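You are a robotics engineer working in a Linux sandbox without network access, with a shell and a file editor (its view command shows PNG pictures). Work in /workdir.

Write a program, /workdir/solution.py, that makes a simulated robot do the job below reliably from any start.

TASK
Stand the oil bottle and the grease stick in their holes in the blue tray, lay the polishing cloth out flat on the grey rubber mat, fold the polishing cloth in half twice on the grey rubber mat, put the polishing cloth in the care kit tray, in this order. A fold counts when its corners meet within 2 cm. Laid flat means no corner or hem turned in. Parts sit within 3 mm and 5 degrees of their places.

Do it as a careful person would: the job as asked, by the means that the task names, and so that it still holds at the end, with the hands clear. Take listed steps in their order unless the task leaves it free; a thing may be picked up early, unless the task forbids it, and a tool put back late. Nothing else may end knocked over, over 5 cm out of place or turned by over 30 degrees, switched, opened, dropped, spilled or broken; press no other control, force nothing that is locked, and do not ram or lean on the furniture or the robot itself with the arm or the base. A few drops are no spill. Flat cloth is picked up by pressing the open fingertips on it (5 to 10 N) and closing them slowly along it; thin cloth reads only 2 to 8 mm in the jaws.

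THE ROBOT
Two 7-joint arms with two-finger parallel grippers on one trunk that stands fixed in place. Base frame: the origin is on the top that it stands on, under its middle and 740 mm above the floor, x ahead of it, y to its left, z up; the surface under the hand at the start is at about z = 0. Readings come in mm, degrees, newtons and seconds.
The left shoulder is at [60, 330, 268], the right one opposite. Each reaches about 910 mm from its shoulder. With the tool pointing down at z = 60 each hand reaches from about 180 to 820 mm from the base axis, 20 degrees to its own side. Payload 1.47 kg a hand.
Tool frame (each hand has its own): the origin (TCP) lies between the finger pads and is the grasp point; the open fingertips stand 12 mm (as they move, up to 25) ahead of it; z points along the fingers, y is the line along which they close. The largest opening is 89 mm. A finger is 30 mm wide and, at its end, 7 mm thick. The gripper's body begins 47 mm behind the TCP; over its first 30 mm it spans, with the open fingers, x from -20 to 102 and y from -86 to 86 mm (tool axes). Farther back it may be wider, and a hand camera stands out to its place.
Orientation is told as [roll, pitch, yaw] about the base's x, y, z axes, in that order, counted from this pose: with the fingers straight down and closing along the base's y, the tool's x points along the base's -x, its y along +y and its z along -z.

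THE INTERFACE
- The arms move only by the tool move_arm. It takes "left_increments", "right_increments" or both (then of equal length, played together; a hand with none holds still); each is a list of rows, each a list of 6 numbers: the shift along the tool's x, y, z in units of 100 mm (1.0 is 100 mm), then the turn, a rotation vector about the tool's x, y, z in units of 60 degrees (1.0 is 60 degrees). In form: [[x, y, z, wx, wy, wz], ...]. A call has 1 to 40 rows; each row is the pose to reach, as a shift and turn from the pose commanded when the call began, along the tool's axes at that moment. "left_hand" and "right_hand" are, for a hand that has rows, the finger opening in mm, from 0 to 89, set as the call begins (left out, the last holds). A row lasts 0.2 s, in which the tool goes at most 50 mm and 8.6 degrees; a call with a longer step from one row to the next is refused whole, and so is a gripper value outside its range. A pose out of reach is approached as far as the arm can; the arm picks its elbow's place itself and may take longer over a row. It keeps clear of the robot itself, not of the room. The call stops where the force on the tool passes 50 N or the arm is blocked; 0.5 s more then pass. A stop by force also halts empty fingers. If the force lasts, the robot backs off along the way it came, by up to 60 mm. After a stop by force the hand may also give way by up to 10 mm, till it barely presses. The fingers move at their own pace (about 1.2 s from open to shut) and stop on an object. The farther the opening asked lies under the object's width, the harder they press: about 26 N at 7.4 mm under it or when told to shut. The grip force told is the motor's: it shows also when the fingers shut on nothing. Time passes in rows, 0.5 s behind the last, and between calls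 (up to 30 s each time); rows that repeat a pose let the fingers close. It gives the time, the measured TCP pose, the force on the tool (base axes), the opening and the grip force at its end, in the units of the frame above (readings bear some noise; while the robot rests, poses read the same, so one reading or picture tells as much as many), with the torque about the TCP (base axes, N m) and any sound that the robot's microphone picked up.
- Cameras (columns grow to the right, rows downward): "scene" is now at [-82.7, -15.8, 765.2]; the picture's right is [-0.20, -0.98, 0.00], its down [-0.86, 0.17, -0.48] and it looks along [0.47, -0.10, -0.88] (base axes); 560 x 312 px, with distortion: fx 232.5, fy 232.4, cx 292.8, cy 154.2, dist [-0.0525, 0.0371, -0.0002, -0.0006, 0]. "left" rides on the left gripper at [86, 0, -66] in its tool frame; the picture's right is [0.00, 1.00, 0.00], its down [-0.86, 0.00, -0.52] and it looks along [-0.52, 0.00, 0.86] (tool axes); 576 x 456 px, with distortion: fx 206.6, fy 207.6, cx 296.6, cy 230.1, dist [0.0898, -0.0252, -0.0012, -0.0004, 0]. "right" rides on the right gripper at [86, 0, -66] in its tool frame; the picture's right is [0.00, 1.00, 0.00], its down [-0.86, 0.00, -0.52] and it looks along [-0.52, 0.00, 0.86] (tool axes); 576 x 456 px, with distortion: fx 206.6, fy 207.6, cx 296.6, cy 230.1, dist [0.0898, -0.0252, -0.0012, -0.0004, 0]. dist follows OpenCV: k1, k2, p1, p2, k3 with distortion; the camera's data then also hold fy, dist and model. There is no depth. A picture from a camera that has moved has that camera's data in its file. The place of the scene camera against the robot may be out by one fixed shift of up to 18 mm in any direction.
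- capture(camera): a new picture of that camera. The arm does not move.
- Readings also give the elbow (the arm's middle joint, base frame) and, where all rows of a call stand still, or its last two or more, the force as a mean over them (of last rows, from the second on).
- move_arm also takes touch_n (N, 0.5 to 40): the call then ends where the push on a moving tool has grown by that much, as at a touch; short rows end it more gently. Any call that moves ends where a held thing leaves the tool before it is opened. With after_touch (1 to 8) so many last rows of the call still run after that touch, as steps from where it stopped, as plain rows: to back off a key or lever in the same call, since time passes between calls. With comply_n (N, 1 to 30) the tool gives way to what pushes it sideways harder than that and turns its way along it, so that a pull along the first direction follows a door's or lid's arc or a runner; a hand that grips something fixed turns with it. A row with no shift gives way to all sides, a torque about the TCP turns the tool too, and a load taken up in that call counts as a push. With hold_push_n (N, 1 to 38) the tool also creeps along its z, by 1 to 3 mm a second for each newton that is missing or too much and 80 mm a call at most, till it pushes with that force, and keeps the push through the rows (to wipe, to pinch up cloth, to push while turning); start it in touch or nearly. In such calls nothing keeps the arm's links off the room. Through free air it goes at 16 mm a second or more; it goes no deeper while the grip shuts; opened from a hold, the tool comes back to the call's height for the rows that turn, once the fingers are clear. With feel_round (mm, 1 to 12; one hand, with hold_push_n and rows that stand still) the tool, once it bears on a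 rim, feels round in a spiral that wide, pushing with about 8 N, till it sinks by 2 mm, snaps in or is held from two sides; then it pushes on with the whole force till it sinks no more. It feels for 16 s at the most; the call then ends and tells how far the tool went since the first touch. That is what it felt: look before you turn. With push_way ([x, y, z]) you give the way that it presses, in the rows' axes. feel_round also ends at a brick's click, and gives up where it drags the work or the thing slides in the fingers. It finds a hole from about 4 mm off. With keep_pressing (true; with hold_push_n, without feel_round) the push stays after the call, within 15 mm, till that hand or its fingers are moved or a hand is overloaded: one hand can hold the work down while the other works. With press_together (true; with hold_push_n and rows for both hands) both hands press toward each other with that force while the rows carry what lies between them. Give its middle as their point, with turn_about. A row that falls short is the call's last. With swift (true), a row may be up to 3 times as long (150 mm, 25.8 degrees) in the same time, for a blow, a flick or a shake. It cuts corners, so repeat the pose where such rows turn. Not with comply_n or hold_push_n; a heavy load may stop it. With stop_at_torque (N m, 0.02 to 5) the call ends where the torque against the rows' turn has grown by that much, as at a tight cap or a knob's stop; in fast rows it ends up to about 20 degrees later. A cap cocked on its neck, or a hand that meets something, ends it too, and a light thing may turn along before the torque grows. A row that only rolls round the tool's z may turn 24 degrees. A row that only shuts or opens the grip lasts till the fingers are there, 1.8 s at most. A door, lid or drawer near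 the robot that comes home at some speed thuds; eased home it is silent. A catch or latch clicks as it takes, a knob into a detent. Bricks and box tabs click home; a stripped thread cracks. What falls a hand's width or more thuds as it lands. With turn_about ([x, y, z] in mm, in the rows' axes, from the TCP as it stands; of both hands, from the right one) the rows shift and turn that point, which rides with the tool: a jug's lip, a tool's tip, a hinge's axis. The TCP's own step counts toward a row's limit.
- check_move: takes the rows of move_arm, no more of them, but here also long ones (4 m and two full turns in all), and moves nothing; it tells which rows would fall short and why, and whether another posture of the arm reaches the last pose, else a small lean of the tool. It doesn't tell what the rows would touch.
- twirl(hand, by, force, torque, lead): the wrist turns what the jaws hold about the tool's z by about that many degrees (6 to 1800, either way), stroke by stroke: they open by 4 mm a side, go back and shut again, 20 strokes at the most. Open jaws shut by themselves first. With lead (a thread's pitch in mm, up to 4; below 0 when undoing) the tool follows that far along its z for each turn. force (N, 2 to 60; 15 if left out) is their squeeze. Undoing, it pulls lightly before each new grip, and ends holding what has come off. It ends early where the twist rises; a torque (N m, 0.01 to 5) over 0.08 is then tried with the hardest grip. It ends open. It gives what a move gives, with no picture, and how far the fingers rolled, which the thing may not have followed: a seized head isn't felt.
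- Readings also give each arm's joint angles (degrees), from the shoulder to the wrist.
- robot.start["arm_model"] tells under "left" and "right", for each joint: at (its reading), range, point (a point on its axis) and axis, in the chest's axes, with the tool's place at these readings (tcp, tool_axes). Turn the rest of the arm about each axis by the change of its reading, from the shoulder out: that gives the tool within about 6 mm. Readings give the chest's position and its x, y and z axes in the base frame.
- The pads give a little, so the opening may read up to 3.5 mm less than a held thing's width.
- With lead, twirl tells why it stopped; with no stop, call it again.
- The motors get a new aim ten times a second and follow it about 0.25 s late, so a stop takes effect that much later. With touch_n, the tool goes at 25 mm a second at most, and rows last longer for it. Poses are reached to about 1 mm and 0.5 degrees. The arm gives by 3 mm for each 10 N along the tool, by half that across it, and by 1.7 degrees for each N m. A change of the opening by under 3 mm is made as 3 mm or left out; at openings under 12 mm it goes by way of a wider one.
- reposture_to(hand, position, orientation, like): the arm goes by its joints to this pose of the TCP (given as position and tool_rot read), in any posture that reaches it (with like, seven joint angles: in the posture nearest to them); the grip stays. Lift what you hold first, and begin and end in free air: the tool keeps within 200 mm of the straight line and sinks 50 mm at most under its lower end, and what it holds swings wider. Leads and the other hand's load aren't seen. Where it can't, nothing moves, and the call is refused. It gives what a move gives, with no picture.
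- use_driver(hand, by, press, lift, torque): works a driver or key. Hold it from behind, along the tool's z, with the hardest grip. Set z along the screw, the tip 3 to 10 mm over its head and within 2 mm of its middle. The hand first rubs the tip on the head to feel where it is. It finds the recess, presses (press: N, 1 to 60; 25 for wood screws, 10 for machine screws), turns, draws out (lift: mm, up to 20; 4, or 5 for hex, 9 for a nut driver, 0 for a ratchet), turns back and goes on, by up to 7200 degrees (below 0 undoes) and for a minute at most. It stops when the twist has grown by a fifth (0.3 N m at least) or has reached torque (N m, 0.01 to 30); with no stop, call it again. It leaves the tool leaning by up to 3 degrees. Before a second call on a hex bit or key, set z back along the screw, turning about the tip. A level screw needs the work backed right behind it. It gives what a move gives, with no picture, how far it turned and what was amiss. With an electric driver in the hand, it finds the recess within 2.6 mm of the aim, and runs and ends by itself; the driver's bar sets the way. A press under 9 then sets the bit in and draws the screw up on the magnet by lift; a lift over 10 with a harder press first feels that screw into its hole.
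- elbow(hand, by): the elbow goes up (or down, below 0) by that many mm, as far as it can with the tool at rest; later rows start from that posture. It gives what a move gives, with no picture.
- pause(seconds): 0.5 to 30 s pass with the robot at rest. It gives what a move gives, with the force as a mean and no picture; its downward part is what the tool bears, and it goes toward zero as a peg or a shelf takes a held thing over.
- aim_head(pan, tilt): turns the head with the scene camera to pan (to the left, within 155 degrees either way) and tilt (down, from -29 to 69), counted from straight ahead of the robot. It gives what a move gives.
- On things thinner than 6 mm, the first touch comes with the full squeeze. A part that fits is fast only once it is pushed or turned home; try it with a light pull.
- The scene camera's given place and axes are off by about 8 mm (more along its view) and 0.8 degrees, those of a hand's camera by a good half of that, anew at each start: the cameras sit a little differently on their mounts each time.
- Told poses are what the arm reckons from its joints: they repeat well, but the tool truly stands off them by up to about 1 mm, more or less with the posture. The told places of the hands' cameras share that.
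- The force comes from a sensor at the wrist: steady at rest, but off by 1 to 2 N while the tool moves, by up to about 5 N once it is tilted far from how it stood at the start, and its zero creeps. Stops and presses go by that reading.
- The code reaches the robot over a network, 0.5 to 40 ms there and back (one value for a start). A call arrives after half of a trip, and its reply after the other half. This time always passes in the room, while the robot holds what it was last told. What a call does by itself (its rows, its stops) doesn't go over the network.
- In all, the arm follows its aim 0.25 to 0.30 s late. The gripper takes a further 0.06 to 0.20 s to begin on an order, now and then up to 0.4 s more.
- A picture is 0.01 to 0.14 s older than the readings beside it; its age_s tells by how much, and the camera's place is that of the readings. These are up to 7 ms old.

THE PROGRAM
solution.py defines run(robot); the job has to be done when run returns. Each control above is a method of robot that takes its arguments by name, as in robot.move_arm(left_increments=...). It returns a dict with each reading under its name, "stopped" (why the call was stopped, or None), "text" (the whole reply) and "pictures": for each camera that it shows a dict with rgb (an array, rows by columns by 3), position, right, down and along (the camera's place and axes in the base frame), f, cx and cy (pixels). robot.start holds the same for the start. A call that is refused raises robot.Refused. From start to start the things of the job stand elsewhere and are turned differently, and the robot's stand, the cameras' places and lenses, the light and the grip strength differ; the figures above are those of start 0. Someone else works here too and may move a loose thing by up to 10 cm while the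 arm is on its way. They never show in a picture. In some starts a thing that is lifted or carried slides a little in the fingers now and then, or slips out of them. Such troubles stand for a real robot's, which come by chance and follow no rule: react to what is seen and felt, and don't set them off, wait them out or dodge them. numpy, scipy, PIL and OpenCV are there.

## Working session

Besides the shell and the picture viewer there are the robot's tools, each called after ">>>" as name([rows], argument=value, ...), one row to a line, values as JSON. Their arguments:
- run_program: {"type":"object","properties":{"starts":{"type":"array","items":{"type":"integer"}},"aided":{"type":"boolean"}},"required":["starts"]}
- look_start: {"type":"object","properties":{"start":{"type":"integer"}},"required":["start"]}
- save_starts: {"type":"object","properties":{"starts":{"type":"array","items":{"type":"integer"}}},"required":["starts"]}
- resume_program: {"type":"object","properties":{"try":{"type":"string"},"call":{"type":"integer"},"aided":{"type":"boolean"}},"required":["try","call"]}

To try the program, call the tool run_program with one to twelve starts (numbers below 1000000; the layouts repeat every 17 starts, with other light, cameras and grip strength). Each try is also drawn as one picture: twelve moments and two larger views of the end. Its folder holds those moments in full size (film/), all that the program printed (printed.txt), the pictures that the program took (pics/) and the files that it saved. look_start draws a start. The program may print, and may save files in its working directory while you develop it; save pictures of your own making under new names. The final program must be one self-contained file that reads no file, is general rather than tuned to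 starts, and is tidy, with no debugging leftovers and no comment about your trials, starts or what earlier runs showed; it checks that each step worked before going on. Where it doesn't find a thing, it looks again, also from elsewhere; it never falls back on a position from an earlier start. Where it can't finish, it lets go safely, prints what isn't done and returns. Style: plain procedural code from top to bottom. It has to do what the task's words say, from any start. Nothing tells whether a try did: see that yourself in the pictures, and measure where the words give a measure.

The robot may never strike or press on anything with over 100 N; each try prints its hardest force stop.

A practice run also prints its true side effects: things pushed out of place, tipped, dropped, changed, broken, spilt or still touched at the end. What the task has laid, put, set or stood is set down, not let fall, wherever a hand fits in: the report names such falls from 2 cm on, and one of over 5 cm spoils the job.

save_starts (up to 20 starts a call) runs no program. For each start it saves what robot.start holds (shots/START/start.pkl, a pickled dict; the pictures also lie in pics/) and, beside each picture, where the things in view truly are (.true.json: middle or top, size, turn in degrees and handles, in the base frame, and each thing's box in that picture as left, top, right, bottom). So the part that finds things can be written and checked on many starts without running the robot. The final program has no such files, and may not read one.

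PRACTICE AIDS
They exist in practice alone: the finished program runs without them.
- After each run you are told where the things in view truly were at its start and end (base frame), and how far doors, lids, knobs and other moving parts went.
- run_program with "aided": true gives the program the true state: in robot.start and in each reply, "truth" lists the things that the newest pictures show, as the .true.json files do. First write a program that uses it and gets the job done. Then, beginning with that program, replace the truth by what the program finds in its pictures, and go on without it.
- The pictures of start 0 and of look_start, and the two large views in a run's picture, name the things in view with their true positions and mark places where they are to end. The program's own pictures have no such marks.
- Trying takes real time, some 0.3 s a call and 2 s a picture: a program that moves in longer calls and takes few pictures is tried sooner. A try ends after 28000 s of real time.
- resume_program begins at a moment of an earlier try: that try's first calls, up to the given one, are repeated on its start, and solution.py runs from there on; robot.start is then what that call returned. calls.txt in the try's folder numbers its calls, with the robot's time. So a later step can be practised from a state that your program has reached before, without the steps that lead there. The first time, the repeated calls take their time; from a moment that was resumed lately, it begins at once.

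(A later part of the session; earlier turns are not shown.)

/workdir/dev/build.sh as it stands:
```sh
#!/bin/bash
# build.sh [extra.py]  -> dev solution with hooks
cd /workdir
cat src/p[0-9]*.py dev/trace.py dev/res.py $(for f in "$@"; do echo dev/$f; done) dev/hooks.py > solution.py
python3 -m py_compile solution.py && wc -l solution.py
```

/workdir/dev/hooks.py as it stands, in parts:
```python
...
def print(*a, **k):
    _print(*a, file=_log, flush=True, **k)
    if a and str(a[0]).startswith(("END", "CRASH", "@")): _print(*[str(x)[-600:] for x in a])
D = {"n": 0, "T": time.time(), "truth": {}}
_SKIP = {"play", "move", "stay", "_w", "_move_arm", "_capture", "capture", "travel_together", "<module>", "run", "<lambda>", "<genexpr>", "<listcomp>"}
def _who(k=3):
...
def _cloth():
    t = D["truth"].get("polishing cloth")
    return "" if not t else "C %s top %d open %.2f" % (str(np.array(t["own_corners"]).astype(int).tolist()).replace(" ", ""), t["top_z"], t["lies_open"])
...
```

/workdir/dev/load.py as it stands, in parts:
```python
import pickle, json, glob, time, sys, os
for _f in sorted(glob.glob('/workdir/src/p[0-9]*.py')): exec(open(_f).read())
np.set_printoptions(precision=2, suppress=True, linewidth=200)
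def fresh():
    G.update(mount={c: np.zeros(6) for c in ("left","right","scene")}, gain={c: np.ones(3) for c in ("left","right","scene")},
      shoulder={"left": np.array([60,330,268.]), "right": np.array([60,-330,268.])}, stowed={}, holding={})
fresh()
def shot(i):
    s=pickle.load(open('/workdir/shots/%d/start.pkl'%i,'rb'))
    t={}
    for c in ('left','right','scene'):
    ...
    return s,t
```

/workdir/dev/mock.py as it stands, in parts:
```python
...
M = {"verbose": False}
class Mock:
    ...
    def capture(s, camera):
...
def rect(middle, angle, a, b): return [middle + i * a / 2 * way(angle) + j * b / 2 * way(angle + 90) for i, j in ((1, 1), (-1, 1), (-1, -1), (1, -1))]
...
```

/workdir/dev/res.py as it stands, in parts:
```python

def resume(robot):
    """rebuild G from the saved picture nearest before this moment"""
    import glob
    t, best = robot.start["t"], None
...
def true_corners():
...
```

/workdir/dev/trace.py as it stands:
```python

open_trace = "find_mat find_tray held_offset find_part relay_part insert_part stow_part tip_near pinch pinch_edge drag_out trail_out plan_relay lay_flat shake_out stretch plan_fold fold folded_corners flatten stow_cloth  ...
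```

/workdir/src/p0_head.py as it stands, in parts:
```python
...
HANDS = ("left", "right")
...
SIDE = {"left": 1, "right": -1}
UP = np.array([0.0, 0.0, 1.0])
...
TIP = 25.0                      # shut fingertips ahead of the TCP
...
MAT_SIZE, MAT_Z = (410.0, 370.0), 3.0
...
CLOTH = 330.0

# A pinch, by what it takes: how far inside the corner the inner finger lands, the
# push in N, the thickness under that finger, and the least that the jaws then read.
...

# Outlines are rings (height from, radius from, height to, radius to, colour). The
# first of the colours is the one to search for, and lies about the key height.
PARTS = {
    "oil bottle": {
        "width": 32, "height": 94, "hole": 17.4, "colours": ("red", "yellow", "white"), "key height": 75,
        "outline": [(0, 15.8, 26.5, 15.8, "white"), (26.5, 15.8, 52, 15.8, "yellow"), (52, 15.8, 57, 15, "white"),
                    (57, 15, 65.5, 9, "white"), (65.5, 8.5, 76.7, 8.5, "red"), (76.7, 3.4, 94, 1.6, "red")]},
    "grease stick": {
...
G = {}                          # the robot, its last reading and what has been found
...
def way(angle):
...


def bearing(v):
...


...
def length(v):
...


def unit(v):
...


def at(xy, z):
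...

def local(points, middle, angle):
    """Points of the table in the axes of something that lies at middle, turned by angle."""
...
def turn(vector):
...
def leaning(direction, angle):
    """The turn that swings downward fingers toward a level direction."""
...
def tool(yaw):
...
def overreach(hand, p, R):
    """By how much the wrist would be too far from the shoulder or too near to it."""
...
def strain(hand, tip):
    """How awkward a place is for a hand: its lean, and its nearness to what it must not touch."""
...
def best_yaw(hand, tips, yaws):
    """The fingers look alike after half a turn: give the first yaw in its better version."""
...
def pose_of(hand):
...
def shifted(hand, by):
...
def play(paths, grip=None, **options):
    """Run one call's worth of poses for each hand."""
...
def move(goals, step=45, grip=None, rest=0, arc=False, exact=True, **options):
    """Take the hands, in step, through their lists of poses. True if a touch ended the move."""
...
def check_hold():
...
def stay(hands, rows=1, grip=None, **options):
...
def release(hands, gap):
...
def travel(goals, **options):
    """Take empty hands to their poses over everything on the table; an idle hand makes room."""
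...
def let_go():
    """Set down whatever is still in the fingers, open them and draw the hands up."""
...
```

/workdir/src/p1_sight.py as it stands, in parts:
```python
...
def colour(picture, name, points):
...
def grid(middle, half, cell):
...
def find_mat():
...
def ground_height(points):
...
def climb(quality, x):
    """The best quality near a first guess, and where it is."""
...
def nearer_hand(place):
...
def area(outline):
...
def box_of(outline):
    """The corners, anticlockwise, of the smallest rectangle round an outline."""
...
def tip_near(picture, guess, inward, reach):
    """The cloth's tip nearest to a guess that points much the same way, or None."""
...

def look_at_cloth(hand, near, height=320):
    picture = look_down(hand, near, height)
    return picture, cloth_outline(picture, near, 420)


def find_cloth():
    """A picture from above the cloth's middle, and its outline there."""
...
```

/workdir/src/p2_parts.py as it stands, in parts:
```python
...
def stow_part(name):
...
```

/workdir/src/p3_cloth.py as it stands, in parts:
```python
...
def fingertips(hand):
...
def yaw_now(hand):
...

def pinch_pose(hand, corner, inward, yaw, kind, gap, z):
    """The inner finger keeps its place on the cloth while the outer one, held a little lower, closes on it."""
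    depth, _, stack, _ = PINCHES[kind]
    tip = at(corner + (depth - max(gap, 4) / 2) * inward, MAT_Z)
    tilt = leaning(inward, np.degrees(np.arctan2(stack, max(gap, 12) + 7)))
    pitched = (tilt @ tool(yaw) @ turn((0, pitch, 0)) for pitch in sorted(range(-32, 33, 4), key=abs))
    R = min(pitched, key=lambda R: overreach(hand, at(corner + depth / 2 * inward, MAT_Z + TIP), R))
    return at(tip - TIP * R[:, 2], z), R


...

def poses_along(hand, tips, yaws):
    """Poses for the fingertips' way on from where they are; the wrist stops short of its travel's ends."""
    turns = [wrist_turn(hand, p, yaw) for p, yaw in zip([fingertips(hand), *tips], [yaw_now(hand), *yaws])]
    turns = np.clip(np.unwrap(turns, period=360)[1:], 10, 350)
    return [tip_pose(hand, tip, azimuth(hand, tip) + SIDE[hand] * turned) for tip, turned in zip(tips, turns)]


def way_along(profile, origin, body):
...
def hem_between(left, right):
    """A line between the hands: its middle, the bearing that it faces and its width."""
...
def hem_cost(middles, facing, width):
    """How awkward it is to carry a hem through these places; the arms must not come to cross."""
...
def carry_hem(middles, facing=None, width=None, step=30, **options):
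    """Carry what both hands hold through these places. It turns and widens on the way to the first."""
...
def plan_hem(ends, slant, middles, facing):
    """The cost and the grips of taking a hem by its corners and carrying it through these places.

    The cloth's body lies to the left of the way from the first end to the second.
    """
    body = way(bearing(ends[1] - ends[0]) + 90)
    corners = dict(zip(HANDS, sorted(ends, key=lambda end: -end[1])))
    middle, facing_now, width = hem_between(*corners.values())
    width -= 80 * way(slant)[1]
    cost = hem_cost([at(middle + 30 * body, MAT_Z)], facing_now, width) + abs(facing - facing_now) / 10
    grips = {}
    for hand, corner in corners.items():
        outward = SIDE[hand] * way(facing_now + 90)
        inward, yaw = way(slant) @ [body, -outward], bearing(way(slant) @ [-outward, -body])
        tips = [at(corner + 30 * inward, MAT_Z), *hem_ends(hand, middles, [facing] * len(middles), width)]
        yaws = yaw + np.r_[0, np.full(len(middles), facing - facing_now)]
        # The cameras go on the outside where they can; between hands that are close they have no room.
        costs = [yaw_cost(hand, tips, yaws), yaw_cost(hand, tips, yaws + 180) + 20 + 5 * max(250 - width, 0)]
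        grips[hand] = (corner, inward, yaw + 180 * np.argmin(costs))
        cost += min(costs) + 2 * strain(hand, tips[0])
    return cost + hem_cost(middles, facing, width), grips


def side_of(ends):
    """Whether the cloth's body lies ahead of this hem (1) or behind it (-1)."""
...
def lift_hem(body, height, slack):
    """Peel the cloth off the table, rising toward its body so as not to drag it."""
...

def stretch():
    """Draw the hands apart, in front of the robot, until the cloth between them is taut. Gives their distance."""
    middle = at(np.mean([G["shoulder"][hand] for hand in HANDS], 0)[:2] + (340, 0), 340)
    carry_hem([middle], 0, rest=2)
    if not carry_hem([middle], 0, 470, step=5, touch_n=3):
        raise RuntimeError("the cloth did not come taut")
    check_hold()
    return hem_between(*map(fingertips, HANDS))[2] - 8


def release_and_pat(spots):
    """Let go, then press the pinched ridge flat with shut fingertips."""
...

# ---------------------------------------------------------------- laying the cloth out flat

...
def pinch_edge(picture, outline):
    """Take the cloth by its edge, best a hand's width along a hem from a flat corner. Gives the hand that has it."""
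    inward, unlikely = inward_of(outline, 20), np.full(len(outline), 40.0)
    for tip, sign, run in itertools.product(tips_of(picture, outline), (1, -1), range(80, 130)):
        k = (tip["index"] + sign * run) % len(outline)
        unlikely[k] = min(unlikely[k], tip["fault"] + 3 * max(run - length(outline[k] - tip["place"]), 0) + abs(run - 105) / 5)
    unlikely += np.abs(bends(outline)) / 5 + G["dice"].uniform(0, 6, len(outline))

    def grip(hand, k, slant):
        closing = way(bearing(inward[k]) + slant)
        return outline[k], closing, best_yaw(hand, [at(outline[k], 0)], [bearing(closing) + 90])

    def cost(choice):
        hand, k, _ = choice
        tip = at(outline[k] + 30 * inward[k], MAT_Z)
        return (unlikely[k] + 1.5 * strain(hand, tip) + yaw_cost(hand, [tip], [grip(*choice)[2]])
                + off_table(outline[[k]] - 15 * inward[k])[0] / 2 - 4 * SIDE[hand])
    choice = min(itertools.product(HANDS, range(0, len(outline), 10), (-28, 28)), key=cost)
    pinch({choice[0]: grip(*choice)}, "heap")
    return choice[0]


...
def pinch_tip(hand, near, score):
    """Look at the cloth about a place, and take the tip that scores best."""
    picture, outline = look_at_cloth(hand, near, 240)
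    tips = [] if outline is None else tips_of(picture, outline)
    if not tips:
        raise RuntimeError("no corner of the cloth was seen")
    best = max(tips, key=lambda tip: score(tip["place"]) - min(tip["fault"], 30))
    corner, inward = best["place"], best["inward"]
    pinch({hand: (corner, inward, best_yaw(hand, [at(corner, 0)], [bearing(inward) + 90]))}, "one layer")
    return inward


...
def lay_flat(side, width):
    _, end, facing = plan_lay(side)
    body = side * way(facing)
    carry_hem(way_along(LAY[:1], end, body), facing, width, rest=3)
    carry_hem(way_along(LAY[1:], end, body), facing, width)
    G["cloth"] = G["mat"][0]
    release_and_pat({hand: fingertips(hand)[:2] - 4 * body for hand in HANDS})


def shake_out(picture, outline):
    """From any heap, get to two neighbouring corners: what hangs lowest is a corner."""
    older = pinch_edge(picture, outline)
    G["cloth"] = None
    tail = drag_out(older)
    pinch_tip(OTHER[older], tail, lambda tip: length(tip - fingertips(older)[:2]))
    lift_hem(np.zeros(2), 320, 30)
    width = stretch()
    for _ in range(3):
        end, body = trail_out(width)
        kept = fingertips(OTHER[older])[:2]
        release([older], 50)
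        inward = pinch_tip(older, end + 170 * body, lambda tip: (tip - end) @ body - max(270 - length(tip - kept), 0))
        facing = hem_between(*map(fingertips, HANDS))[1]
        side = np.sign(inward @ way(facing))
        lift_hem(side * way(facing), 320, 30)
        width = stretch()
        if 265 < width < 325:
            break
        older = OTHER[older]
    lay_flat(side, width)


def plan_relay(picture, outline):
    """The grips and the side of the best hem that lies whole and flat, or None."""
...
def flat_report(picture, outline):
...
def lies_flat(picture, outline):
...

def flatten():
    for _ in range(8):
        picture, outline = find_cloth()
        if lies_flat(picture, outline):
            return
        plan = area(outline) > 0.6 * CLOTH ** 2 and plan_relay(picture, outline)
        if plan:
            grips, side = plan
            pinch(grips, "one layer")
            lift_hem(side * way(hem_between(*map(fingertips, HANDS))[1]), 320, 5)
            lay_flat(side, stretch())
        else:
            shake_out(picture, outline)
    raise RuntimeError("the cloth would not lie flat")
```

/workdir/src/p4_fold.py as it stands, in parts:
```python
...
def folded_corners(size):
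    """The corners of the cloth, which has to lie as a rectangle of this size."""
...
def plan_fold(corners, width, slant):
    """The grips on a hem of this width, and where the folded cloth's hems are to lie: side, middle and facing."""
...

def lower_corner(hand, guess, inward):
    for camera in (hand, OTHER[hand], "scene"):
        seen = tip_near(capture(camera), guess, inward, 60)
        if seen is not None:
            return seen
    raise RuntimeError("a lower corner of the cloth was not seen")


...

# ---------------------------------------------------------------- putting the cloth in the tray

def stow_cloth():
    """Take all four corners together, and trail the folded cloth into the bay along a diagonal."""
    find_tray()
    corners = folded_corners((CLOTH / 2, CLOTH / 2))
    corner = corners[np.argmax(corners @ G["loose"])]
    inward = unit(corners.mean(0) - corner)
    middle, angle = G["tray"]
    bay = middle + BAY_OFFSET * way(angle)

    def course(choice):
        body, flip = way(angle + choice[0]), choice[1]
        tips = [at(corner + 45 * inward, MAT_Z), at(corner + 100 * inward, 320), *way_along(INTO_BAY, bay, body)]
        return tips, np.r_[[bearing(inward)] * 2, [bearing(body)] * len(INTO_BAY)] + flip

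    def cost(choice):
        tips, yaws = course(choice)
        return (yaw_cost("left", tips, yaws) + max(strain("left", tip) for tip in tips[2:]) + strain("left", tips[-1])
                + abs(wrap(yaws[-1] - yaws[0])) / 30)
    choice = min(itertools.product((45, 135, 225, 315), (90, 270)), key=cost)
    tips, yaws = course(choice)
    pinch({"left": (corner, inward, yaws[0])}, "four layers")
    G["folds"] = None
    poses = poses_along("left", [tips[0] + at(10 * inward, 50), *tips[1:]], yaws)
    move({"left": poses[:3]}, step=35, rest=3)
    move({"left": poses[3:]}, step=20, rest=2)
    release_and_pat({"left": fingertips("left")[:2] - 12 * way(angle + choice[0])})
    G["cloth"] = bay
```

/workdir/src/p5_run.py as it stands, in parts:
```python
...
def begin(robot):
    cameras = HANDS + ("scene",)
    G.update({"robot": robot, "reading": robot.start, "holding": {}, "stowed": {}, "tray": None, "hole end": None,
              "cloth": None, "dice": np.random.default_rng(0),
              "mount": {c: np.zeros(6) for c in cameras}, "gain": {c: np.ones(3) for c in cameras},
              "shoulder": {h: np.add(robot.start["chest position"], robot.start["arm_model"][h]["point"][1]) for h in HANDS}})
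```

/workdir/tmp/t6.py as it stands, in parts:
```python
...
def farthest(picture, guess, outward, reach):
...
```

```bash
cd /workdir && cp -r src tmp/src_042 && python3 - <<'EOF'
import re
def sub(path, old, new):
    s = open(path).read()
    assert s.count(old) == 1, (path, old[:50], s.count(old))
    open(path, 'w').write(s.replace(old, new))
def between(path, a, b, new):
    s = open(path).read()
    i = s.index(a); j = s.index(b, i) if b else len(s)
    open(path, 'w').write(s[:i] + new + s[j:])

p0, p1, p3, p4 = ('src/' + n for n in ('p0_head.py', 'p1_sight.py', 'p3_cloth.py', 'p4_fold.py'))
between(p0, '# A pinch, by what', '# Outlines are rings', '''# A pinch, by the layers that it takes: how far inside the corner the inner finger lands, and the push in N.
PINCHES = {1: (42, 7), 2: (45, 10), 4: (48, 12)}
LAYER = 1.3

# Ways of the fingertips, as distance toward the cloth's body and height above the mat.
# They end a little above it, where a pinched corner has room to spring open.
DRAG = [(430, 440), (380, 330), (30, 50), (0, 30)]
TRAIL = [(310, 310), (280, 270), (20, 42), (0, 26)]
LAY = [(342, 322), (292, 283), (20, 50), (0, 24)]
FOLD_OUT = [(-55, 318), (15, 287), (60, 250), (195, 115)]
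FOLD_BACK = [(105, 100), (45, 60), (3, 32), (0, 25)]
INTO_BAY = [(100, 320), (100, 270), (110, 215), (70, 175), (-10, 95), (-55, 50), (-68, 29)]

''')
sub(p1, '''def look_at_cloth(''', '''def farthest(points, direction):
    """The point of a patch or an outline that lies farthest in a direction."""
    reach = points @ direction
    tip = points[reach > reach.max() - 3].mean(0)
    return tip + (reach.max() + 1 - tip @ direction) * direction


def look_at_cloth(''')

between(p3, 'def pinch_pose(', 'def poses_along(', '''def tips_ahead(gap):
    return np.interp(gap, (0, 25, 40, 55, 70, 89), (24.6, 25.3, 24.4, 22.1, 18.8, 12.3))


def jaws_pose(hand, grip, depth, gap, z, stack=0):
    """Fingers astride a corner, with their tips at height z and the inner one a depth inside it, whatever the gap.

    The outer finger is held lower by the stack under the inner one, unless it still has the mat's edge to climb.
    """
    corner, inward, yaw = grip
    climbs = ground_height(corner + (depth - gap - 3) * inward) < ground_height(corner + depth * inward)
    tilt = leaning(inward, np.degrees(np.arctan2(-1 if climbs else stack, max(gap, 12) + 7)))
    pitched = (tilt @ tool(yaw) @ turn((0, pitch, 0)) for pitch in sorted(range(-32, 33, 4), key=abs))
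    R = min(pitched, key=lambda R: overreach(hand, at(corner + depth / 2 * inward, MAT_Z + TIP), R))
    return at(corner + (depth - max(gap, 3) / 2) * inward, z) - tips_ahead(gap) * R[:, 2], R


def press_and_slide(grips, depth, gaps, push, above, stack=0):
    """Come down on the cloth, and work the outer finger through these gaps while the inner one keeps its place."""
    move({hand: [jaws_pose(hand, grip, depth, gaps[0], ground_height(grip[0] + depth * grip[1]) + above + rise, stack)
                 for rise in (45, 16, 0)] for hand, grip in grips.items()}, step=25)
    stay(grips, 3 + int(above / 3), hold_push_n=push)
    for before, gap in itertools.pairwise(gaps):
        z = {hand: fingertips(hand)[2] + TIP - tips_ahead(before) for hand in grips}
        play({hand: [jaws_pose(hand, grip, depth, opening, z[hand], stack) for opening in ((before + gap) / 2, gap)]
              for hand, grip in grips.items()}, gap, hold_push_n=push)


def pinch(grips, layers, heaped=False):
    """Take cloth at each hand's (corner, inward, yaw), after a close look at the corner."""
    depth, push = PINCHES[layers]
    gap = depth + 12
    travel({hand: jaws_pose(hand, grip, depth, gap, 90) for hand, grip in grips.items()}, grip=gap, rest=1)
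    for hand, (corner, inward, yaw) in grips.items():
        picture = capture(hand)
        seen = None if heaped else tip_near(picture, corner, inward, 25)
        grips[hand] = (corner if seen is None else seen, inward, yaw)
        inside, outside = colour(picture, "yellow", at(grips[hand][0] + np.outer((depth - 8, -25), inward), MAT_Z))
        if inside < 0.5 or outside > 0.5:
            raise RuntimeError("the cloth is no longer where it was")
    press_and_slide(grips, depth, (gap, 38, 25, 14, 0), push, 20 if heaped else 6 + layers * LAYER, layers * LAYER)
    for hand, (_, inward, yaw) in grips.items():
        G["holding"][hand], G["inward"][hand] = 1.0, bearing(inward) - yaw
    check_hold()


def smooth(grips, inside, gaps=(40, 52, 64, 74)):
    """Press the outer finger on the cloth, this far inside its edge, and draw it outward."""
    depth = inside + gaps[0]
    travel({hand: jaws_pose(hand, grip, depth, gaps[0], 58) for hand, grip in grips.items()}, grip=gaps[0], rest=1)
    press_and_slide(grips, depth, gaps, 8, 10)
    move({hand: [shifted(hand, 60 * UP)] for hand in grips})


def grip_now(hand, layers):
    """The corner that a hand holds, as it will lie when it is flat again."""
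    inward = way(yaw_now(hand) + G["inward"][hand])
    return fingertips(hand)[:2] - (PINCHES[layers][0] - 1.5) * inward, inward, yaw_now(hand)


''')
sub(p3, '''        cost += min(costs) + 2 * strain(hand, tips[0])
''', '''        pitch = np.degrees(np.arccos(-jaws_pose(hand, grips[hand], 42, 54, MAT_Z)[1][2, 2]))
        cost += min(costs) + strain(hand, tips[0]) + 4 * pitch
''')
between(p3, 'def stretch(', '# ---------------------------------------------------------------- laying', '''def stretch(side=None):
    """Draw the hands apart, in front of the robot, until the cloth between them is taut. Gives their distance.

    With the side that the cloth's body lies on, each hand first turns to suit a corner of a hem.
    """
    middle = at(np.mean([G["shoulder"][hand] for hand in HANDS], 0)[:2] + (340, 0), 340)
    carry_hem([middle], 0, rest=2)
    if side:
        move({hand: poses_along(hand, [fingertips(hand)], [bearing((side, -SIDE[hand])) - G["inward"][hand]]) for hand in HANDS})
    if not carry_hem([middle], 0, 470, step=5, touch_n=3):
        raise RuntimeError("the cloth did not come taut")
    check_hold()
    return hem_between(*map(fingertips, HANDS))[2] - 8


''')
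sub(p3, 'pinch({choice[0]: grip(*choice)}, "heap")', 'pinch({choice[0]: grip(*choice)}, 1, heaped=True)')
sub(p3, '[bearing(inward) + 90]))}, "one layer")', '[bearing(inward) + 90]))}, 1)')
sub(p3, '''    release_and_pat({hand: fingertips(hand)[:2] - 4 * body for hand in HANDS})
''', '''    release(HANDS, 45)
''')
sub(p3, '''        width = stretch()
        if 265 < width < 325:''', '''        width = stretch(side)
        if 245 < width < 320:''')
between(p3, 'def flatten():', None, '''def smooth_corners(outline):
    """Smooth out those corners that lie near their places."""
    box, spots = box_of(outline), []
    for corner in box:
        inward = unit(box.mean(0) - corner)
        tip = farthest(outline, -inward)
        if length(tip - corner) < 35:
            spots.append((nearer_hand(tip), tip, inward))
    for hand, tip, inward in sorted(spots, key=lambda spot: -pose_of(spot[0])[0][2]):
        smooth({hand: (tip, inward, best_yaw(hand, [at(tip, 0)], [bearing(inward) + 90]))}, 17)


def lay_again(grips, side):
    pinch(grips, 1)
    lift_hem(side * way(hem_between(*map(fingertips, HANDS))[1]), 320, 5)
    lay_flat(side, stretch())


def flatten():
    picture, outline = find_cloth()
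    for _ in range(8):
        if area(outline) > 0.75 * CLOTH ** 2:
            smooth_corners(outline)
            picture, outline = find_cloth()
        if lies_flat(picture, outline):
            return
        plan = area(outline) > 0.6 * CLOTH ** 2 and plan_relay(picture, outline)
        if plan:
            lay_again(*plan)
        else:
            shake_out(picture, outline)
        picture, outline = find_cloth()
    raise RuntimeError("the cloth would not lie flat")
''')

between(p4, 'def lower_corner(', '# ---------------------------------------------------------------- putting', '''def lower_corner(hand, guess, outward):
    ground = grid(guess, 85, 1)
    yellow = np.uint8(colour(capture(hand), "yellow", at(ground, MAT_Z + LAYER)) > 0.5)
    points = ground[cv2.morphologyEx(yellow, cv2.MORPH_OPEN, np.ones((3, 3), np.uint8)) > 0]
    if len(points) < 500:
        raise RuntimeError("a lower corner of the cloth was not seen")
    return farthest(points, outward)


def fold(layers, slant):
    """Lift one hem until the cloth hangs, lay its lower half down, and bring the hem back over the lower corners."""
    width = CLOTH / layers
    grips, side, hem, facing = plan_fold(folded_corners((width, CLOTH)), width, slant)
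    pinch(grips, layers)
    G["folds"] = None
    facing_before = hem_between(*map(fingertips, HANDS))[1]
    lift_hem(side * way(facing_before), 318, 2)
    body = side * way(facing)
    carry_hem(way_along(FOLD_OUT[:1], hem, body), facing, rest=3)
    carry_hem(way_along(FOLD_OUT[1:], hem, body), facing, rest=1)
    outward = {hand: SIDE[hand] * way(facing + 90) for hand in HANDS}
    lower = {hand: lower_corner(hand, hem + width / 2 * outward[hand], unit(outward[hand] - body)) for hand in HANDS}
    _, facing, _ = hem_between(*lower.values())
    middle, facing_now, _ = hem_between(*map(fingertips, HANDS))
    loose = [hand for hand in HANDS if layers == 1 or SIDE[hand] * way(facing_before + 90) @ G["loose"] > 0]
    hem = np.mean([lower[hand] - local(grip_now(hand, layers)[0], middle[:2], facing_now) @ [way(facing), way(facing + 90)]
                   for hand in loose], 0)
    body = side * way(facing)
    carry_hem(way_along(FOLD_BACK, hem, body), facing, rest=1)
    grips = {hand: grip_now(hand, layers) for hand in HANDS}
    release(HANDS, 45)
    smooth(grips, 24)
    G["cloth"] = hem + CLOTH / 6 * body
    G["loose"] = -body if layers == 1 else way(bearing(G["loose"]) + facing - facing_before) - body
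    G["folds"] = layers


''')
sub(p4, 'pinch({"left": (corner, inward, yaws[0])}, "four layers")', 'pinch({"left": (corner, inward, yaws[0])}, 4)')
sub(p4, '''    release_and_pat({"left": fingertips("left")[:2] - 12 * way(angle + choice[0])})
''', '''    grip = grip_now("left", 4)
    release(["left"], 45)
    smooth({"left": grip}, 24, (40, 50))
''')
sub('src/p5_run.py', '"cloth": None,', '"cloth": None, "inward": {},')
EOF
cat > dev/x3.py <<'EOF'

def run(robot):
    begin(robot)
    find_mat()
    for name in PARTS:
        for attempt in range(5):
            try:
                stow_part(name); break
            except RuntimeError as e:
                print("trouble", name, e, G["reading"]["t"]); let_go()
    laid = 0
    for attempt in range(6):
        try:
            picture, outline = find_cloth()
            print("LAID", flat_report(picture, outline), _cloth())
            if area(outline) > 0.75 * CLOTH ** 2:
                smooth_corners(outline)
                picture, outline = find_cloth()
                print("FLAT?", flat_report(picture, outline), _cloth())
            if lies_flat(picture, outline) or laid == 3: break
            plan = area(outline) > 0.6 * CLOTH ** 2 and plan_relay(picture, outline)
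            if plan: lay_again(*plan)
            else: shake_out(picture, outline)
            laid += 1
        except RuntimeError as e:
            print("@ trouble", e, G["reading"]["t"]); let_go()
    try:
        fold(1, 45); print("FOLD1", _cloth())
        fold(2, 25); print("FOLD2", _cloth())
        stow_cloth(); print("STOWED", _cloth())
        find_cloth()
    except RuntimeError as e:
        print("@ trouble", e, G["reading"]["t"]); let_go()
EOF
sed -i 's/tip_near pinch pinch_edge/tip_near lower_corner smooth pinch pinch_edge/' dev/trace.py
sed -i 's/"travel_together", "<module>"/"travel_together", "press_and_slide", "<module>"/' dev/hooks.py
cat > tmp/t4.py <<'EOF'
exec(open('/workdir/dev/mock.py').read())
for f in ('runs/039_start4','runs/039_start2'):
    Mock(f); M.update(cloth=rect(np.array([200,-150]),10,220,200),taut=[350,350]+[280]*20); M['verbose']=False
    T=time.time()
    flatten(); print(flat_report(*find_cloth()), time.time()-T)
    grips,side=plan_relay(*find_cloth()); print(grips,side)
    fold(1,45); fold(2,25); print(G['loose'],time.time()-T); stow_cloth()
EOF
python3 tmp/t4.py
```

```text
travel_together l [687.   2. 150.] [ 0.  0. 90.] J7 -62 OVER 10
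travel_together l [492. -54. 345.] [ 0.  0. 90.] J7 -48 OVER 10
smooth l [703.   6.  88.] [ 0.  4. 90.] J7 -63 OVER 5
travel_together l [703.   6. 150.] [ 0.  4. 90.] J7 -63 OVER 14
travel_together l [491. 200.  82.] [-0.  0.  0.] J7 -163 OVER 14
(np.float64(0.9954316571349264), array([329.22, 329.07, 329.04, 329.37]), array([2.75, 2.25, 2.26, 2.04]), np.float64(-19.530837370212225)) 3.501694679260254
{'left': (array([724.36,   4.7 ]), array([-1., -0.]), np.float64(-89.79122067494804)), 'right': (array([ 492.41, -228.95]), array([-0.,  1.]), np.float64(0.20877932505197738))} -1
  plan_fold (1, array([433.29,  62.16]), -45) {'left': (array([491., 237.]), -180), 'right': (array([259.,   3.]), 90)}
  plan_fold (1, array([400.38,  25.27]), -60) {'left': (array([317., -55.]), -70), 'right': (array([ 433., -171.]), 160)}
[0.36 1.37] 5.303285837173462
(np.float64(0.9952389173639794), array([329.68, 329.33, 329.19, 328.75]), array([3.31, 2.23, 2.69, 3.05]), np.float64(-19.60467136908133)) 2.65376615524292
{'left': (array([653.23,   4.58]), array([-1.  , -0.01]), np.float64(-89.64476322662138)), 'right': (array([ 421.9 , -229.64]), array([-0.01,  1.  ]), np.float64(0.35523677337863746))} -1
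  plan_fold (1, array([361.94,  61.58]), -45) {'left': (array([419., 236.]), -180), 'right': (array([188.,   2.]), 90)}
  plan_fold (1, array([340.59, -18.11]), 15) {'left': (array([246., -55.]), -70), 'right': (array([ 362., -171.]), 160)}
[-1.22  0.71] 4.707955837249756<string>:134: RuntimeWarning: invalid value encountered in arccos
```

```bash
cd /workdir && python3 - <<'EOF'
def sub(path, old, new, n=1):
    s = open(path).read()
    assert s.count(old) == n, (path, old[:50], s.count(old))
    open(path, 'w').write(s.replace(old, new))
p3='src/p3_cloth.py'
sub(p3, "pitch = np.degrees(np.arccos(-jaws_pose(hand, grips[hand], 42, 54, MAT_Z)[1][2, 2]))", "pitch = np.degrees(length(jaws_pose(hand, grips[hand], 42, 54, MAT_Z)[1][:2, 2]))")
sub(p3, "grip=gap, rest=1)", "grip=gap, rest=1, exact=False)")
sub(p3, "grip=gaps[0], rest=1)", "grip=gaps[0], rest=1, exact=False)")
EOF
cat > tmp/t7.py <<'EOF'
exec(open('/workdir/dev/mock.py').read())
Mock('runs/039_start4')
corners=np.array(rect(np.array([433.,62])+82.5*way(-45),-45,165,330))
print(corners.round())
for ends in zip(corners, np.roll(corners, -1, 0)):
    if length(ends[1]-ends[0])>200: continue
    side=side_of(ends)
    for facing in range(-60,61,15):
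        body=side*way(facing); hem=G['mat'][0]-82.5*body
        mids=way_along(FOLD_OUT[::3] + FOLD_BACK[-1:], hem, body)
        cost,grips=plan_hem(ends,25,mids,facing)
        print(side,facing,round(cost),round(hem_cost(mids,facing,131)),{h:round(g[2]) for h,g in grips.items()})
EOF
python3 tmp/t7.py
```

```text
[[ 666.   62.]
 [ 550.  179.]
 [ 316.  -55.]
 [ 433. -171.]]
-1 -60 1275 30 {'left': 160, 'right': 110}
-1 -45 1102 21 {'left': 160, 'right': 110}
-1 -30 920 14 {'left': 160, 'right': 110}
-1 -15 725 7 {'left': 160, 'right': 110}
-1 0 571 4 {'left': -20, 'right': 110}
-1 15 442 7 {'left': -20, 'right': 110}
-1 30 310 14 {'left': -20, 'right': 110}
-1 45 172 21 {'left': -20, 'right': 110}
-1 60 182 30 {'left': -20, 'right': 110}
1 -60 174 16 {'left': -70, 'right': 160}
1 -45 36 9 {'left': -70, 'right': 160}
1 -30 29 4 {'left': -70, 'right': 160}
1 -15 24 1 {'left': -70, 'right': 160}
1 0 21 0 {'left': -70, 'right': 160}
1 15 20 1 {'left': -70, 'right': 160}
1 30 21 4 {'left': -70, 'right': 160}
1 45 24 9 {'left': -70, 'right': 160}
1 60 157 16 {'left': -70, 'right': 160}
```

```bash
cd /workdir && python3 tmp/t4.py | grep plan_fold; cat > dev/y3.py <<'EOF'
FOLDERS = ["042_start0", "042_start11"]
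def pairs():
    c = true_corners(); return "d01 %.0f d12 %.0f d23 %.0f d30 %.0f d02 %.0f d13 %.0f" % tuple(length(c[i] - c[j]) for i, j in ((0,1),(1,2),(2,3),(3,0),(0,2),(1,3)))
def run(robot):
    resume(robot); G["inward"] = {}
    picture, outline = find_cloth()
    smooth_corners(outline)
    picture, outline = find_cloth()
    print("@ FLAT?", flat_report(picture, outline), _cloth())
    fold(1, 45); print("@ FOLD1", _cloth(), pairs())
    fold(2, 25); print("@ FOLD2", _cloth(), pairs())
    stow_cloth(); print("@ STOWED", _cloth(), pairs())
    find_cloth()
EOF
dev/build.sh y3.py
```

```text
  plan_fold (1, array([433.29,  62.16]), -45) {'left': (array([491., 237.]), -180), 'right': (array([259.,   3.]), 90)}
  plan_fold (1, array([411.94, -17.53]), 15) {'left': (array([317., -55.]), -70), 'right': (array([ 433., -171.]), 160)}
  plan_fold (1, array([361.94,  61.58]), -45) {'left': (array([419., 236.]), -180), 'right': (array([188.,   2.]), 90)}
  plan_fold (1, array([340.59, -18.11]), 15) {'left': (array([246., -55.]), -70), 'right': (array([ 362., -171.]), 160)}
1555 solution.py
```

>>> resume_program(try="042_start0", call=217, aided=true)

```text
start 0: the program ran to its end; ended at 638 s after 126 calls; force stops 0; side effects: none; picture: runs/048_start0/film.png
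truly, at the start (base frame, mm): rail oil bottle middle [362.0, -334.0, 47.0], turned -113.0 degrees; grease stick middle [228.0, -424.0, 32.0], turned -62.0 degrees; polishing cloth middle [166.0, -133.0, 21.0], its own corners [[68.0, -195.0, 1.0], [131.0, -88.0, 1.0], [266.0, -163.0, 1.0], [211.0, -272.0, 1.0]], 29% lying open; grey rubber mat top [491.0, 4.0, 3.0], turned 45.0 degrees; care kit tray top [767.0, 223.0, 4.0], turned 45.0 degrees
truly, at the end (base frame, mm): rail oil bottle middle [617.0, 276.0, 53.0], turned -34.0 degrees; grease stick middle [713.0, 374.0, 38.0], turned 55.0 degrees; polishing cloth middle [793.0, 214.0, 16.0], its own corners [[788.0, 117.0, 5.0], [833.0, 142.0, 5.0], [773.0, 116.0, 5.0], [794.0, 114.0, 5.0]], 23% lying open; grey rubber mat top [491.0, 4.0, 3.0], turned 45.0 degrees; care kit tray top [768.0, 223.0, 4.0], turned 45.0 degrees; care kit tray middle [746.0, 244.0, 15.0], turned 45.0 degrees
@ resumed /workdir/runs/042_start0/v042_r_look_at_cloth-find_cloth-folde.pkl
@ FLAT? (1.0033411932640723, array([340.5, 337.4, 330.5, 325.2]), array([ 6.8,  9. ,  5. , 12. ]), -6.261695187431599) C [[722,2,4],[494,234,13],[252,17,4],[481,-232,4]] top 15 open 0.98
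@ FOLD1 C [[359,-70,4],[548,179,9],[529,186,7],[327,-61,6]] top 24 open 0.51 d01 313 d12 20 d23 319 d30 33 d02 307 d13 326
@ FOLD2 C [[392,34,5],[363,-3,13],[389,62,8],[378,32,8]] top 29 open 0.28 d01 48 d12 70 d23 32 d30 14 d02 28 d13 38
@ STOWED C [[788,117,5],[833,142,5],[773,116,5],[794,114,5]] top 48 open 0.23 d01 51 d12 65 d23 21 d30 7 d02 15 d13 48
END C [[788,117,5],[833,142,5],[773,116,5],[794,114,5]] top 48 open 0.23 r [617 276  53] t0 g [713 374  38] t0 real 688
```

```bash
cd /workdir
grep -n "fold\|lower_corner\|carry_hem\|release\|smooth\|pinch" runs/048_start0/log.txt | sed -n '33,66p' | cut -c1-290; ls runs/048_start0/*.pkl
```

```text
53:>> plan_fold ([[ 251.3   19.4]
58:  PIC v004_l_pinch-fold
60:  PIC v005_r_pinch-fold
62:  505.2 move_arm<pinch | l [268.8  14.6  32. ] [ -1   0 -92] F[0 0 0] g53.6/0 | r [ 478.4 -216.5   32.2] [ -1   0 178] F[0 0 0] g54.0/0  C [[722,2,4],[494,234,13],[252,17,4],[481,-232,4]] top 15 open 0.98
63:  506.8 move_arm<pinch | l [270.   14.8  26.3] [ -1   0 -92] F[1 3 6] g54.4/2 | r [ 479.4 -215.9   25.8] [ -1   0 178] F[-3  0  8] g54.7/1  C [[722,2,4],[494,234,13],[252,17,4],[481,-232,4]] top 15 open 0.98
64:  507.8 move_arm<pinch | l [275.3  14.6  28.2] [  2   0 -92] F[1 3 7] g38.2/1 | r [ 480.  -210.3   28.2] [ -2   0 178] F[ 0 -2  6] g38.9/3  C [[722,2,4],[494,234,13],[258,17,4],[481,-228,4]] top 15 open 0.98
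65:  509.5 move_arm<pinch | l [281.   13.9  28.8] [  2   0 -93] F[1 0 5] g24.8/0 | r [ 480.2 -201.6   29.2] [ -2   0 178] F[ 0 -1  7] g22.0/0  C [[722,2,4],[494,234,13],[271,17,4],[482,-211,4]] top 17 open 0.98
66:  511.1 move_arm<pinch | l [286.1  13.6  28.8] [  3   0 -93] F[-2  0  6] g13.3/1 | r [ 480.4 -197.8   29.1] [ -4   0 177] F[ 0 -1  8] g11.9/0  C [[722,2,4],[494,234,13],[282,16,4],[482,-202,5]] top 18 open 0.97
67:  512.6 move_arm<pinch | l [291.2  14.   28.8] [  4   0 -92] F[-3 -1  6] g3.2/4 | r [ 480.4 -192.8   28.9] [ -4   0 178] F[ 1 -1  7] g2.9/6  C [[722,2,4],[494,234,13],[292,16,4],[484,-192,11]] top 24 open 0.95
68:>> pinch ({left: ([253.3  15.9], [ 1. -0.], -92.46), right: ([ 478.5 -231.1], [0. 1.], 177.54)}, 1) -> None (cpu 0.2, real 217)
69:  515.1 move_arm<carry_hem | l [375.8  88.6 343.1] [  0   0 -92] F[ 0  0 -1] g2.2/26 | r [ 560.2 -115.8  342. ] [  0   0 178] F[0 0 0] g2.5/6  C [[614,-82,19],[360,110,30],[375,90,319],[564,-116,324]] top 337 open 0.17
70:  518.8 move_arm<carry_hem | l [491.9 199.  345.5] [   0    0 -179] F[ 0  0 -1] g2.2/26 | r [297.7   4.8 345.8] [ 0  0 90] F[1 0 0] g2.5/5  C [[350,-70,27],[530,195,31],[495,199,321],[297,2,327]] top 340 open 0.19
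71:  521.9 move_arm<carry_hem | l [668.2  21.7 140.9] [   0    0 -179] F[ 0  0 -1] g2.2/26 | r [ 475.2 -173.   143.5] [ 0  0 90] F[0 0 0] g2.5/6  C [[352,-71,4],[546,177,4],[671,21,116],[475,-175,125]] top 138 open 0.67
72:  PIC v006_l_lower_corner-fold
73:>> lower_corner (left, [550.3 179.3], [0. 1.]) -> [516.  171.3] (cpu 0.1, real 256)
74:  PIC v007_r_lower_corner-fold
75:>> lower_corner (right, [316.9 -54. ], [-1.  0.]) -> [318.9 -46.8] (cpu 0.1, real 258)
76:  524.7 move_arm<carry_hem | l [530.3 145.5  55.3] [   0    0 -176] F[0 0 0] g2.2/26 | r [346.4 -59.1  53.2] [ 0  0 93] F[0 0 0] g2.5/6  C [[352,-71,4],[546,177,4],[533,146,31],[346,-61,35]] top 48 open 0.49
77:  526.7 move_arm<release | l [530.4 145.4  55.2] [   0    0 -176] F[0 0 0] g45.7/0 | r [346.5 -59.   53.1] [ 0  0 93] F[0 0 0] g44.6/0  C [[352,-71,4],[548,178,4],[531,176,14],[325,-61,19]] top 32 open 0.51
81:  530.8 move_arm<smooth | l [531.1 142.2  36.7] [   0    0 -176] F[0 0 0] g39.6/0 | r [349.9 -58.8  37.5] [ 0  0 93] F[0 0 0] g39.6/0  C [[357,-71,4],[549,178,6],[529,175,4],[331,-63,4]] top 24 open 0.51
82:  532.6 move_arm<smooth | l [531.3 141.3  29.5] [   0    0 -176] F[-3  1  9] g40.0/1 | r [351.4 -58.2  29.8] [ 0  0 93] F[-1 -1  7] g40.3/1  C [[360,-69,4],[549,180,4],[529,177,4],[336,-62,4]] top 25 open 0.51
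83:  533.6 move_arm<smooth | l [531.1 147.3  27.8] [   0    0 -177] F[ 1 -2  4] g52.6/1 | r [344.5 -58.9  27.7] [ 0  0 93] F[ 1 -1  6] g52.9/1  C [[359,-69,4],[549,180,4],[529,186,4],[328,-60,15]] top 28 open 0.51
84:  535.1 move_arm<smooth | l [530.3 153.5  24.8] [   0    0 -176] F[ 0 -1  6] g64.1/2 | r [338.2 -59.2  25.3] [ 0  0 93] F[ 2 -1  6] g64.4/2  C [[359,-69,4],[548,179,10],[529,185,4],[329,-60,16]] top 28 open 0.51
85:  536.1 move_arm<smooth | l [529.5 158.9  22.2] [   0    0 -176] F[ 1 -1  6] g75.2/2 | r [333.8 -59.1  22.6] [ 0  0 93] F[2 0 7] g74.9/3  C [[359,-69,4],[548,179,9],[530,185,7],[329,-61,15]] top 28 open 0.51
86:  537.1 move_arm<smooth | l [527.2 161.1  78.3] [   0    0 -176] F[0 0 0] g74.2/0 | r [331.  -60.4  79.2] [ 1  0 93] F[0 0 0] g73.4/0  C [[359,-70,4],[548,179,9],[529,186,7],[327,-61,6]] top 24 open 0.51
87:>> smooth ({left: ([527.8 186.1], [ 0.1 -1. ], 183.50), right: ([306.1 -61.4], [1.  0.1], -266.80)}, 24) -> None (cpu 0.1, real 318)
88:>> fold (1, 45) -> None (cpu 1.0, real 318)
94:  PIC v008_l_look_at_cloth-find_cloth-folde
95:>> folded_corners ((165.00, 330.00)) -> [[ 311.4  -57.8]
99:>> plan_fold ([[ 311.4  -57.8]
104:  PIC v009_l_pinch-fold
106:  PIC v010_r_pinch-fold
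108:  550.9 move_arm<pinch | l [326.7 -54.8  33.4] [  2   0 -74] F[0 0 0] g56.9/0 | r [ 419.5 -149.6   33.8] [ -3   0 156] F[0 1 1] g56.9/1  C [[359,-70,4],[548,179,9],[529,186,7],[327,-60,10]] top 24 open 0.51
109:  552.5 move_arm<pinch | l [327.9 -54.5  26.1] [  2   0 -74] F[ 0  2 10] g58.0/3 | r [ 419.5 -149.6   26. ] [ -2   0 156] F[-2  0  8] g57.6/2  C [[359,-70,4],[546,179,9],[525,183,4],[334,-61,25]] top 36 open 0.49
runs/048_start0/v001_r_look_at_cloth-find_cloth.pkl
runs/048_start0/v002_r_look_at_cloth-find_cloth.pkl
runs/048_start0/v003_l_look_at_cloth-find_cloth-folde.pkl
runs/048_start0/v004_l_pinch-fold.pkl
runs/048_start0/v005_r_pinch-fold.pkl
runs/048_start0/v006_l_lower_corner-fold.pkl
runs/048_start0/v007_r_lower_corner-fold.pkl
runs/048_start0/v008_l_look_at_cloth-find_cloth-folde.pkl
runs/048_start0/v009_l_pinch-fold.pkl
runs/048_start0/v010_r_pinch-fold.pkl
runs/048_start0/v011_l_lower_corner-fold.pkl
runs/048_start0/v012_r_lower_corner-fold.pkl
runs/048_start0/v013_l_find_tray-stow_cloth.pkl
runs/048_start0/v014_r_look_at_cloth-find_cloth-folde.pkl
runs/048_start0/v015_l_pinch-stow_cloth.pkl
runs/048_start0/v016_l_look_at_cloth-find_cloth.pkl
```

```bash
cd /workdir && python3 dev/tv2.py 4 260 1.55 runs/048_start0/v00[3678]*.pkl runs/048_start0/v01[1246]*.pkl; grep -n "lower_corner (\|carry_hem\|release" runs/048_start0/log.txt | tail -10 | cut -c1-250
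```

```text
76:  524.7 move_arm<carry_hem | l [530.3 145.5  55.3] [   0    0 -176] F[0 0 0] g2.2/26 | r [346.4 -59.1  53.2] [ 0  0 93] F[0 0 0] g2.5/6  C [[352,-71,4],[546,177,4],[533,146,31],[346,-61,35]] top 48 open 0.49
77:  526.7 move_arm<release | l [530.4 145.4  55.2] [   0    0 -176] F[0 0 0] g45.7/0 | r [346.5 -59.   53.1] [ 0  0 93] F[0 0 0] g44.6/0  C [[352,-71,4],[548,178,4],[531,176,14],[325,-61,19]] top 32 open 0.51
115:  559.6 move_arm<carry_hem | l [426.9  35.9 339.3] [  0   0 -74] F[-2  3 -1] g3.2/8 | r [505.3 -39.1 345.2] [  0  -1 156] F[ 4 -3  0] g2.9/7  C [[430,6,314],[458,32,5],[422,55,18],[428,28,333]] top 352 open 0.06
116:  562.0 move_arm<carry_hem | l [344.3  20.5 347.2] [   0    0 -105] F[-4  2 -1] g3.2/8 | r [373.5 -83.7 345.2] [  0   0 125] F[ 5 -2  0] g2.9/6  C [[328,-4,321],[357,5,4],[365,59,28],[342,13,341]] top 356 open 0.08
117:  565.1 move_arm<carry_hem | l [586.1  87.8 141.1] [   0    0 -106] F[-1  2 -1] g3.2/7 | r [615.2 -17.7 144. ] [  0   0 124] F[ 2 -2  0] g2.9/6  C [[569,64,115],[368,-2,19],[389,62,9],[583,80,135]] top 151 open 0.36
119:>> lower_corner (left, [390.9  62.6], [-0.9  0.5]) -> [387.2  59.4] (cpu 0.1, real 425)
121:>> lower_corner (right, [433.6 -96.7], [-0.5 -0.9]) -> [ 401.4 -119.8] (cpu 0.1, real 427)
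122:  567.9 move_arm<carry_hem | l [425.9  39.4  53.7] [   0    0 -117] F[0 1 0] g3.2/8 | r [435.  -69.7  52.8] [  0   0 114] F[1 0 0] g2.9/7  C [[407,18,23],[368,-2,19],[389,62,9],[422,33,47]] top 62 open 0.28
123:  569.7 move_arm<release | l [426.2  39.3  53.7] [   0    0 -117] F[0 0 0] g44.3/0 | r [435.1 -69.9  52.8] [  0   0 113] F[0 0 0] g45.7/0  C [[395,28,6],[367,-2,18],[389,62,9],[386,31,29]] top 51 open 0.28
162:  628.1 move_arm<release | l [767.  158.1  56.9] [  1   4 180] F[0 0 0] g45.7/0  C [[789,135,30],[831,140,5],[770,119,5],[797,135,42]] top 57 open 0.22
```

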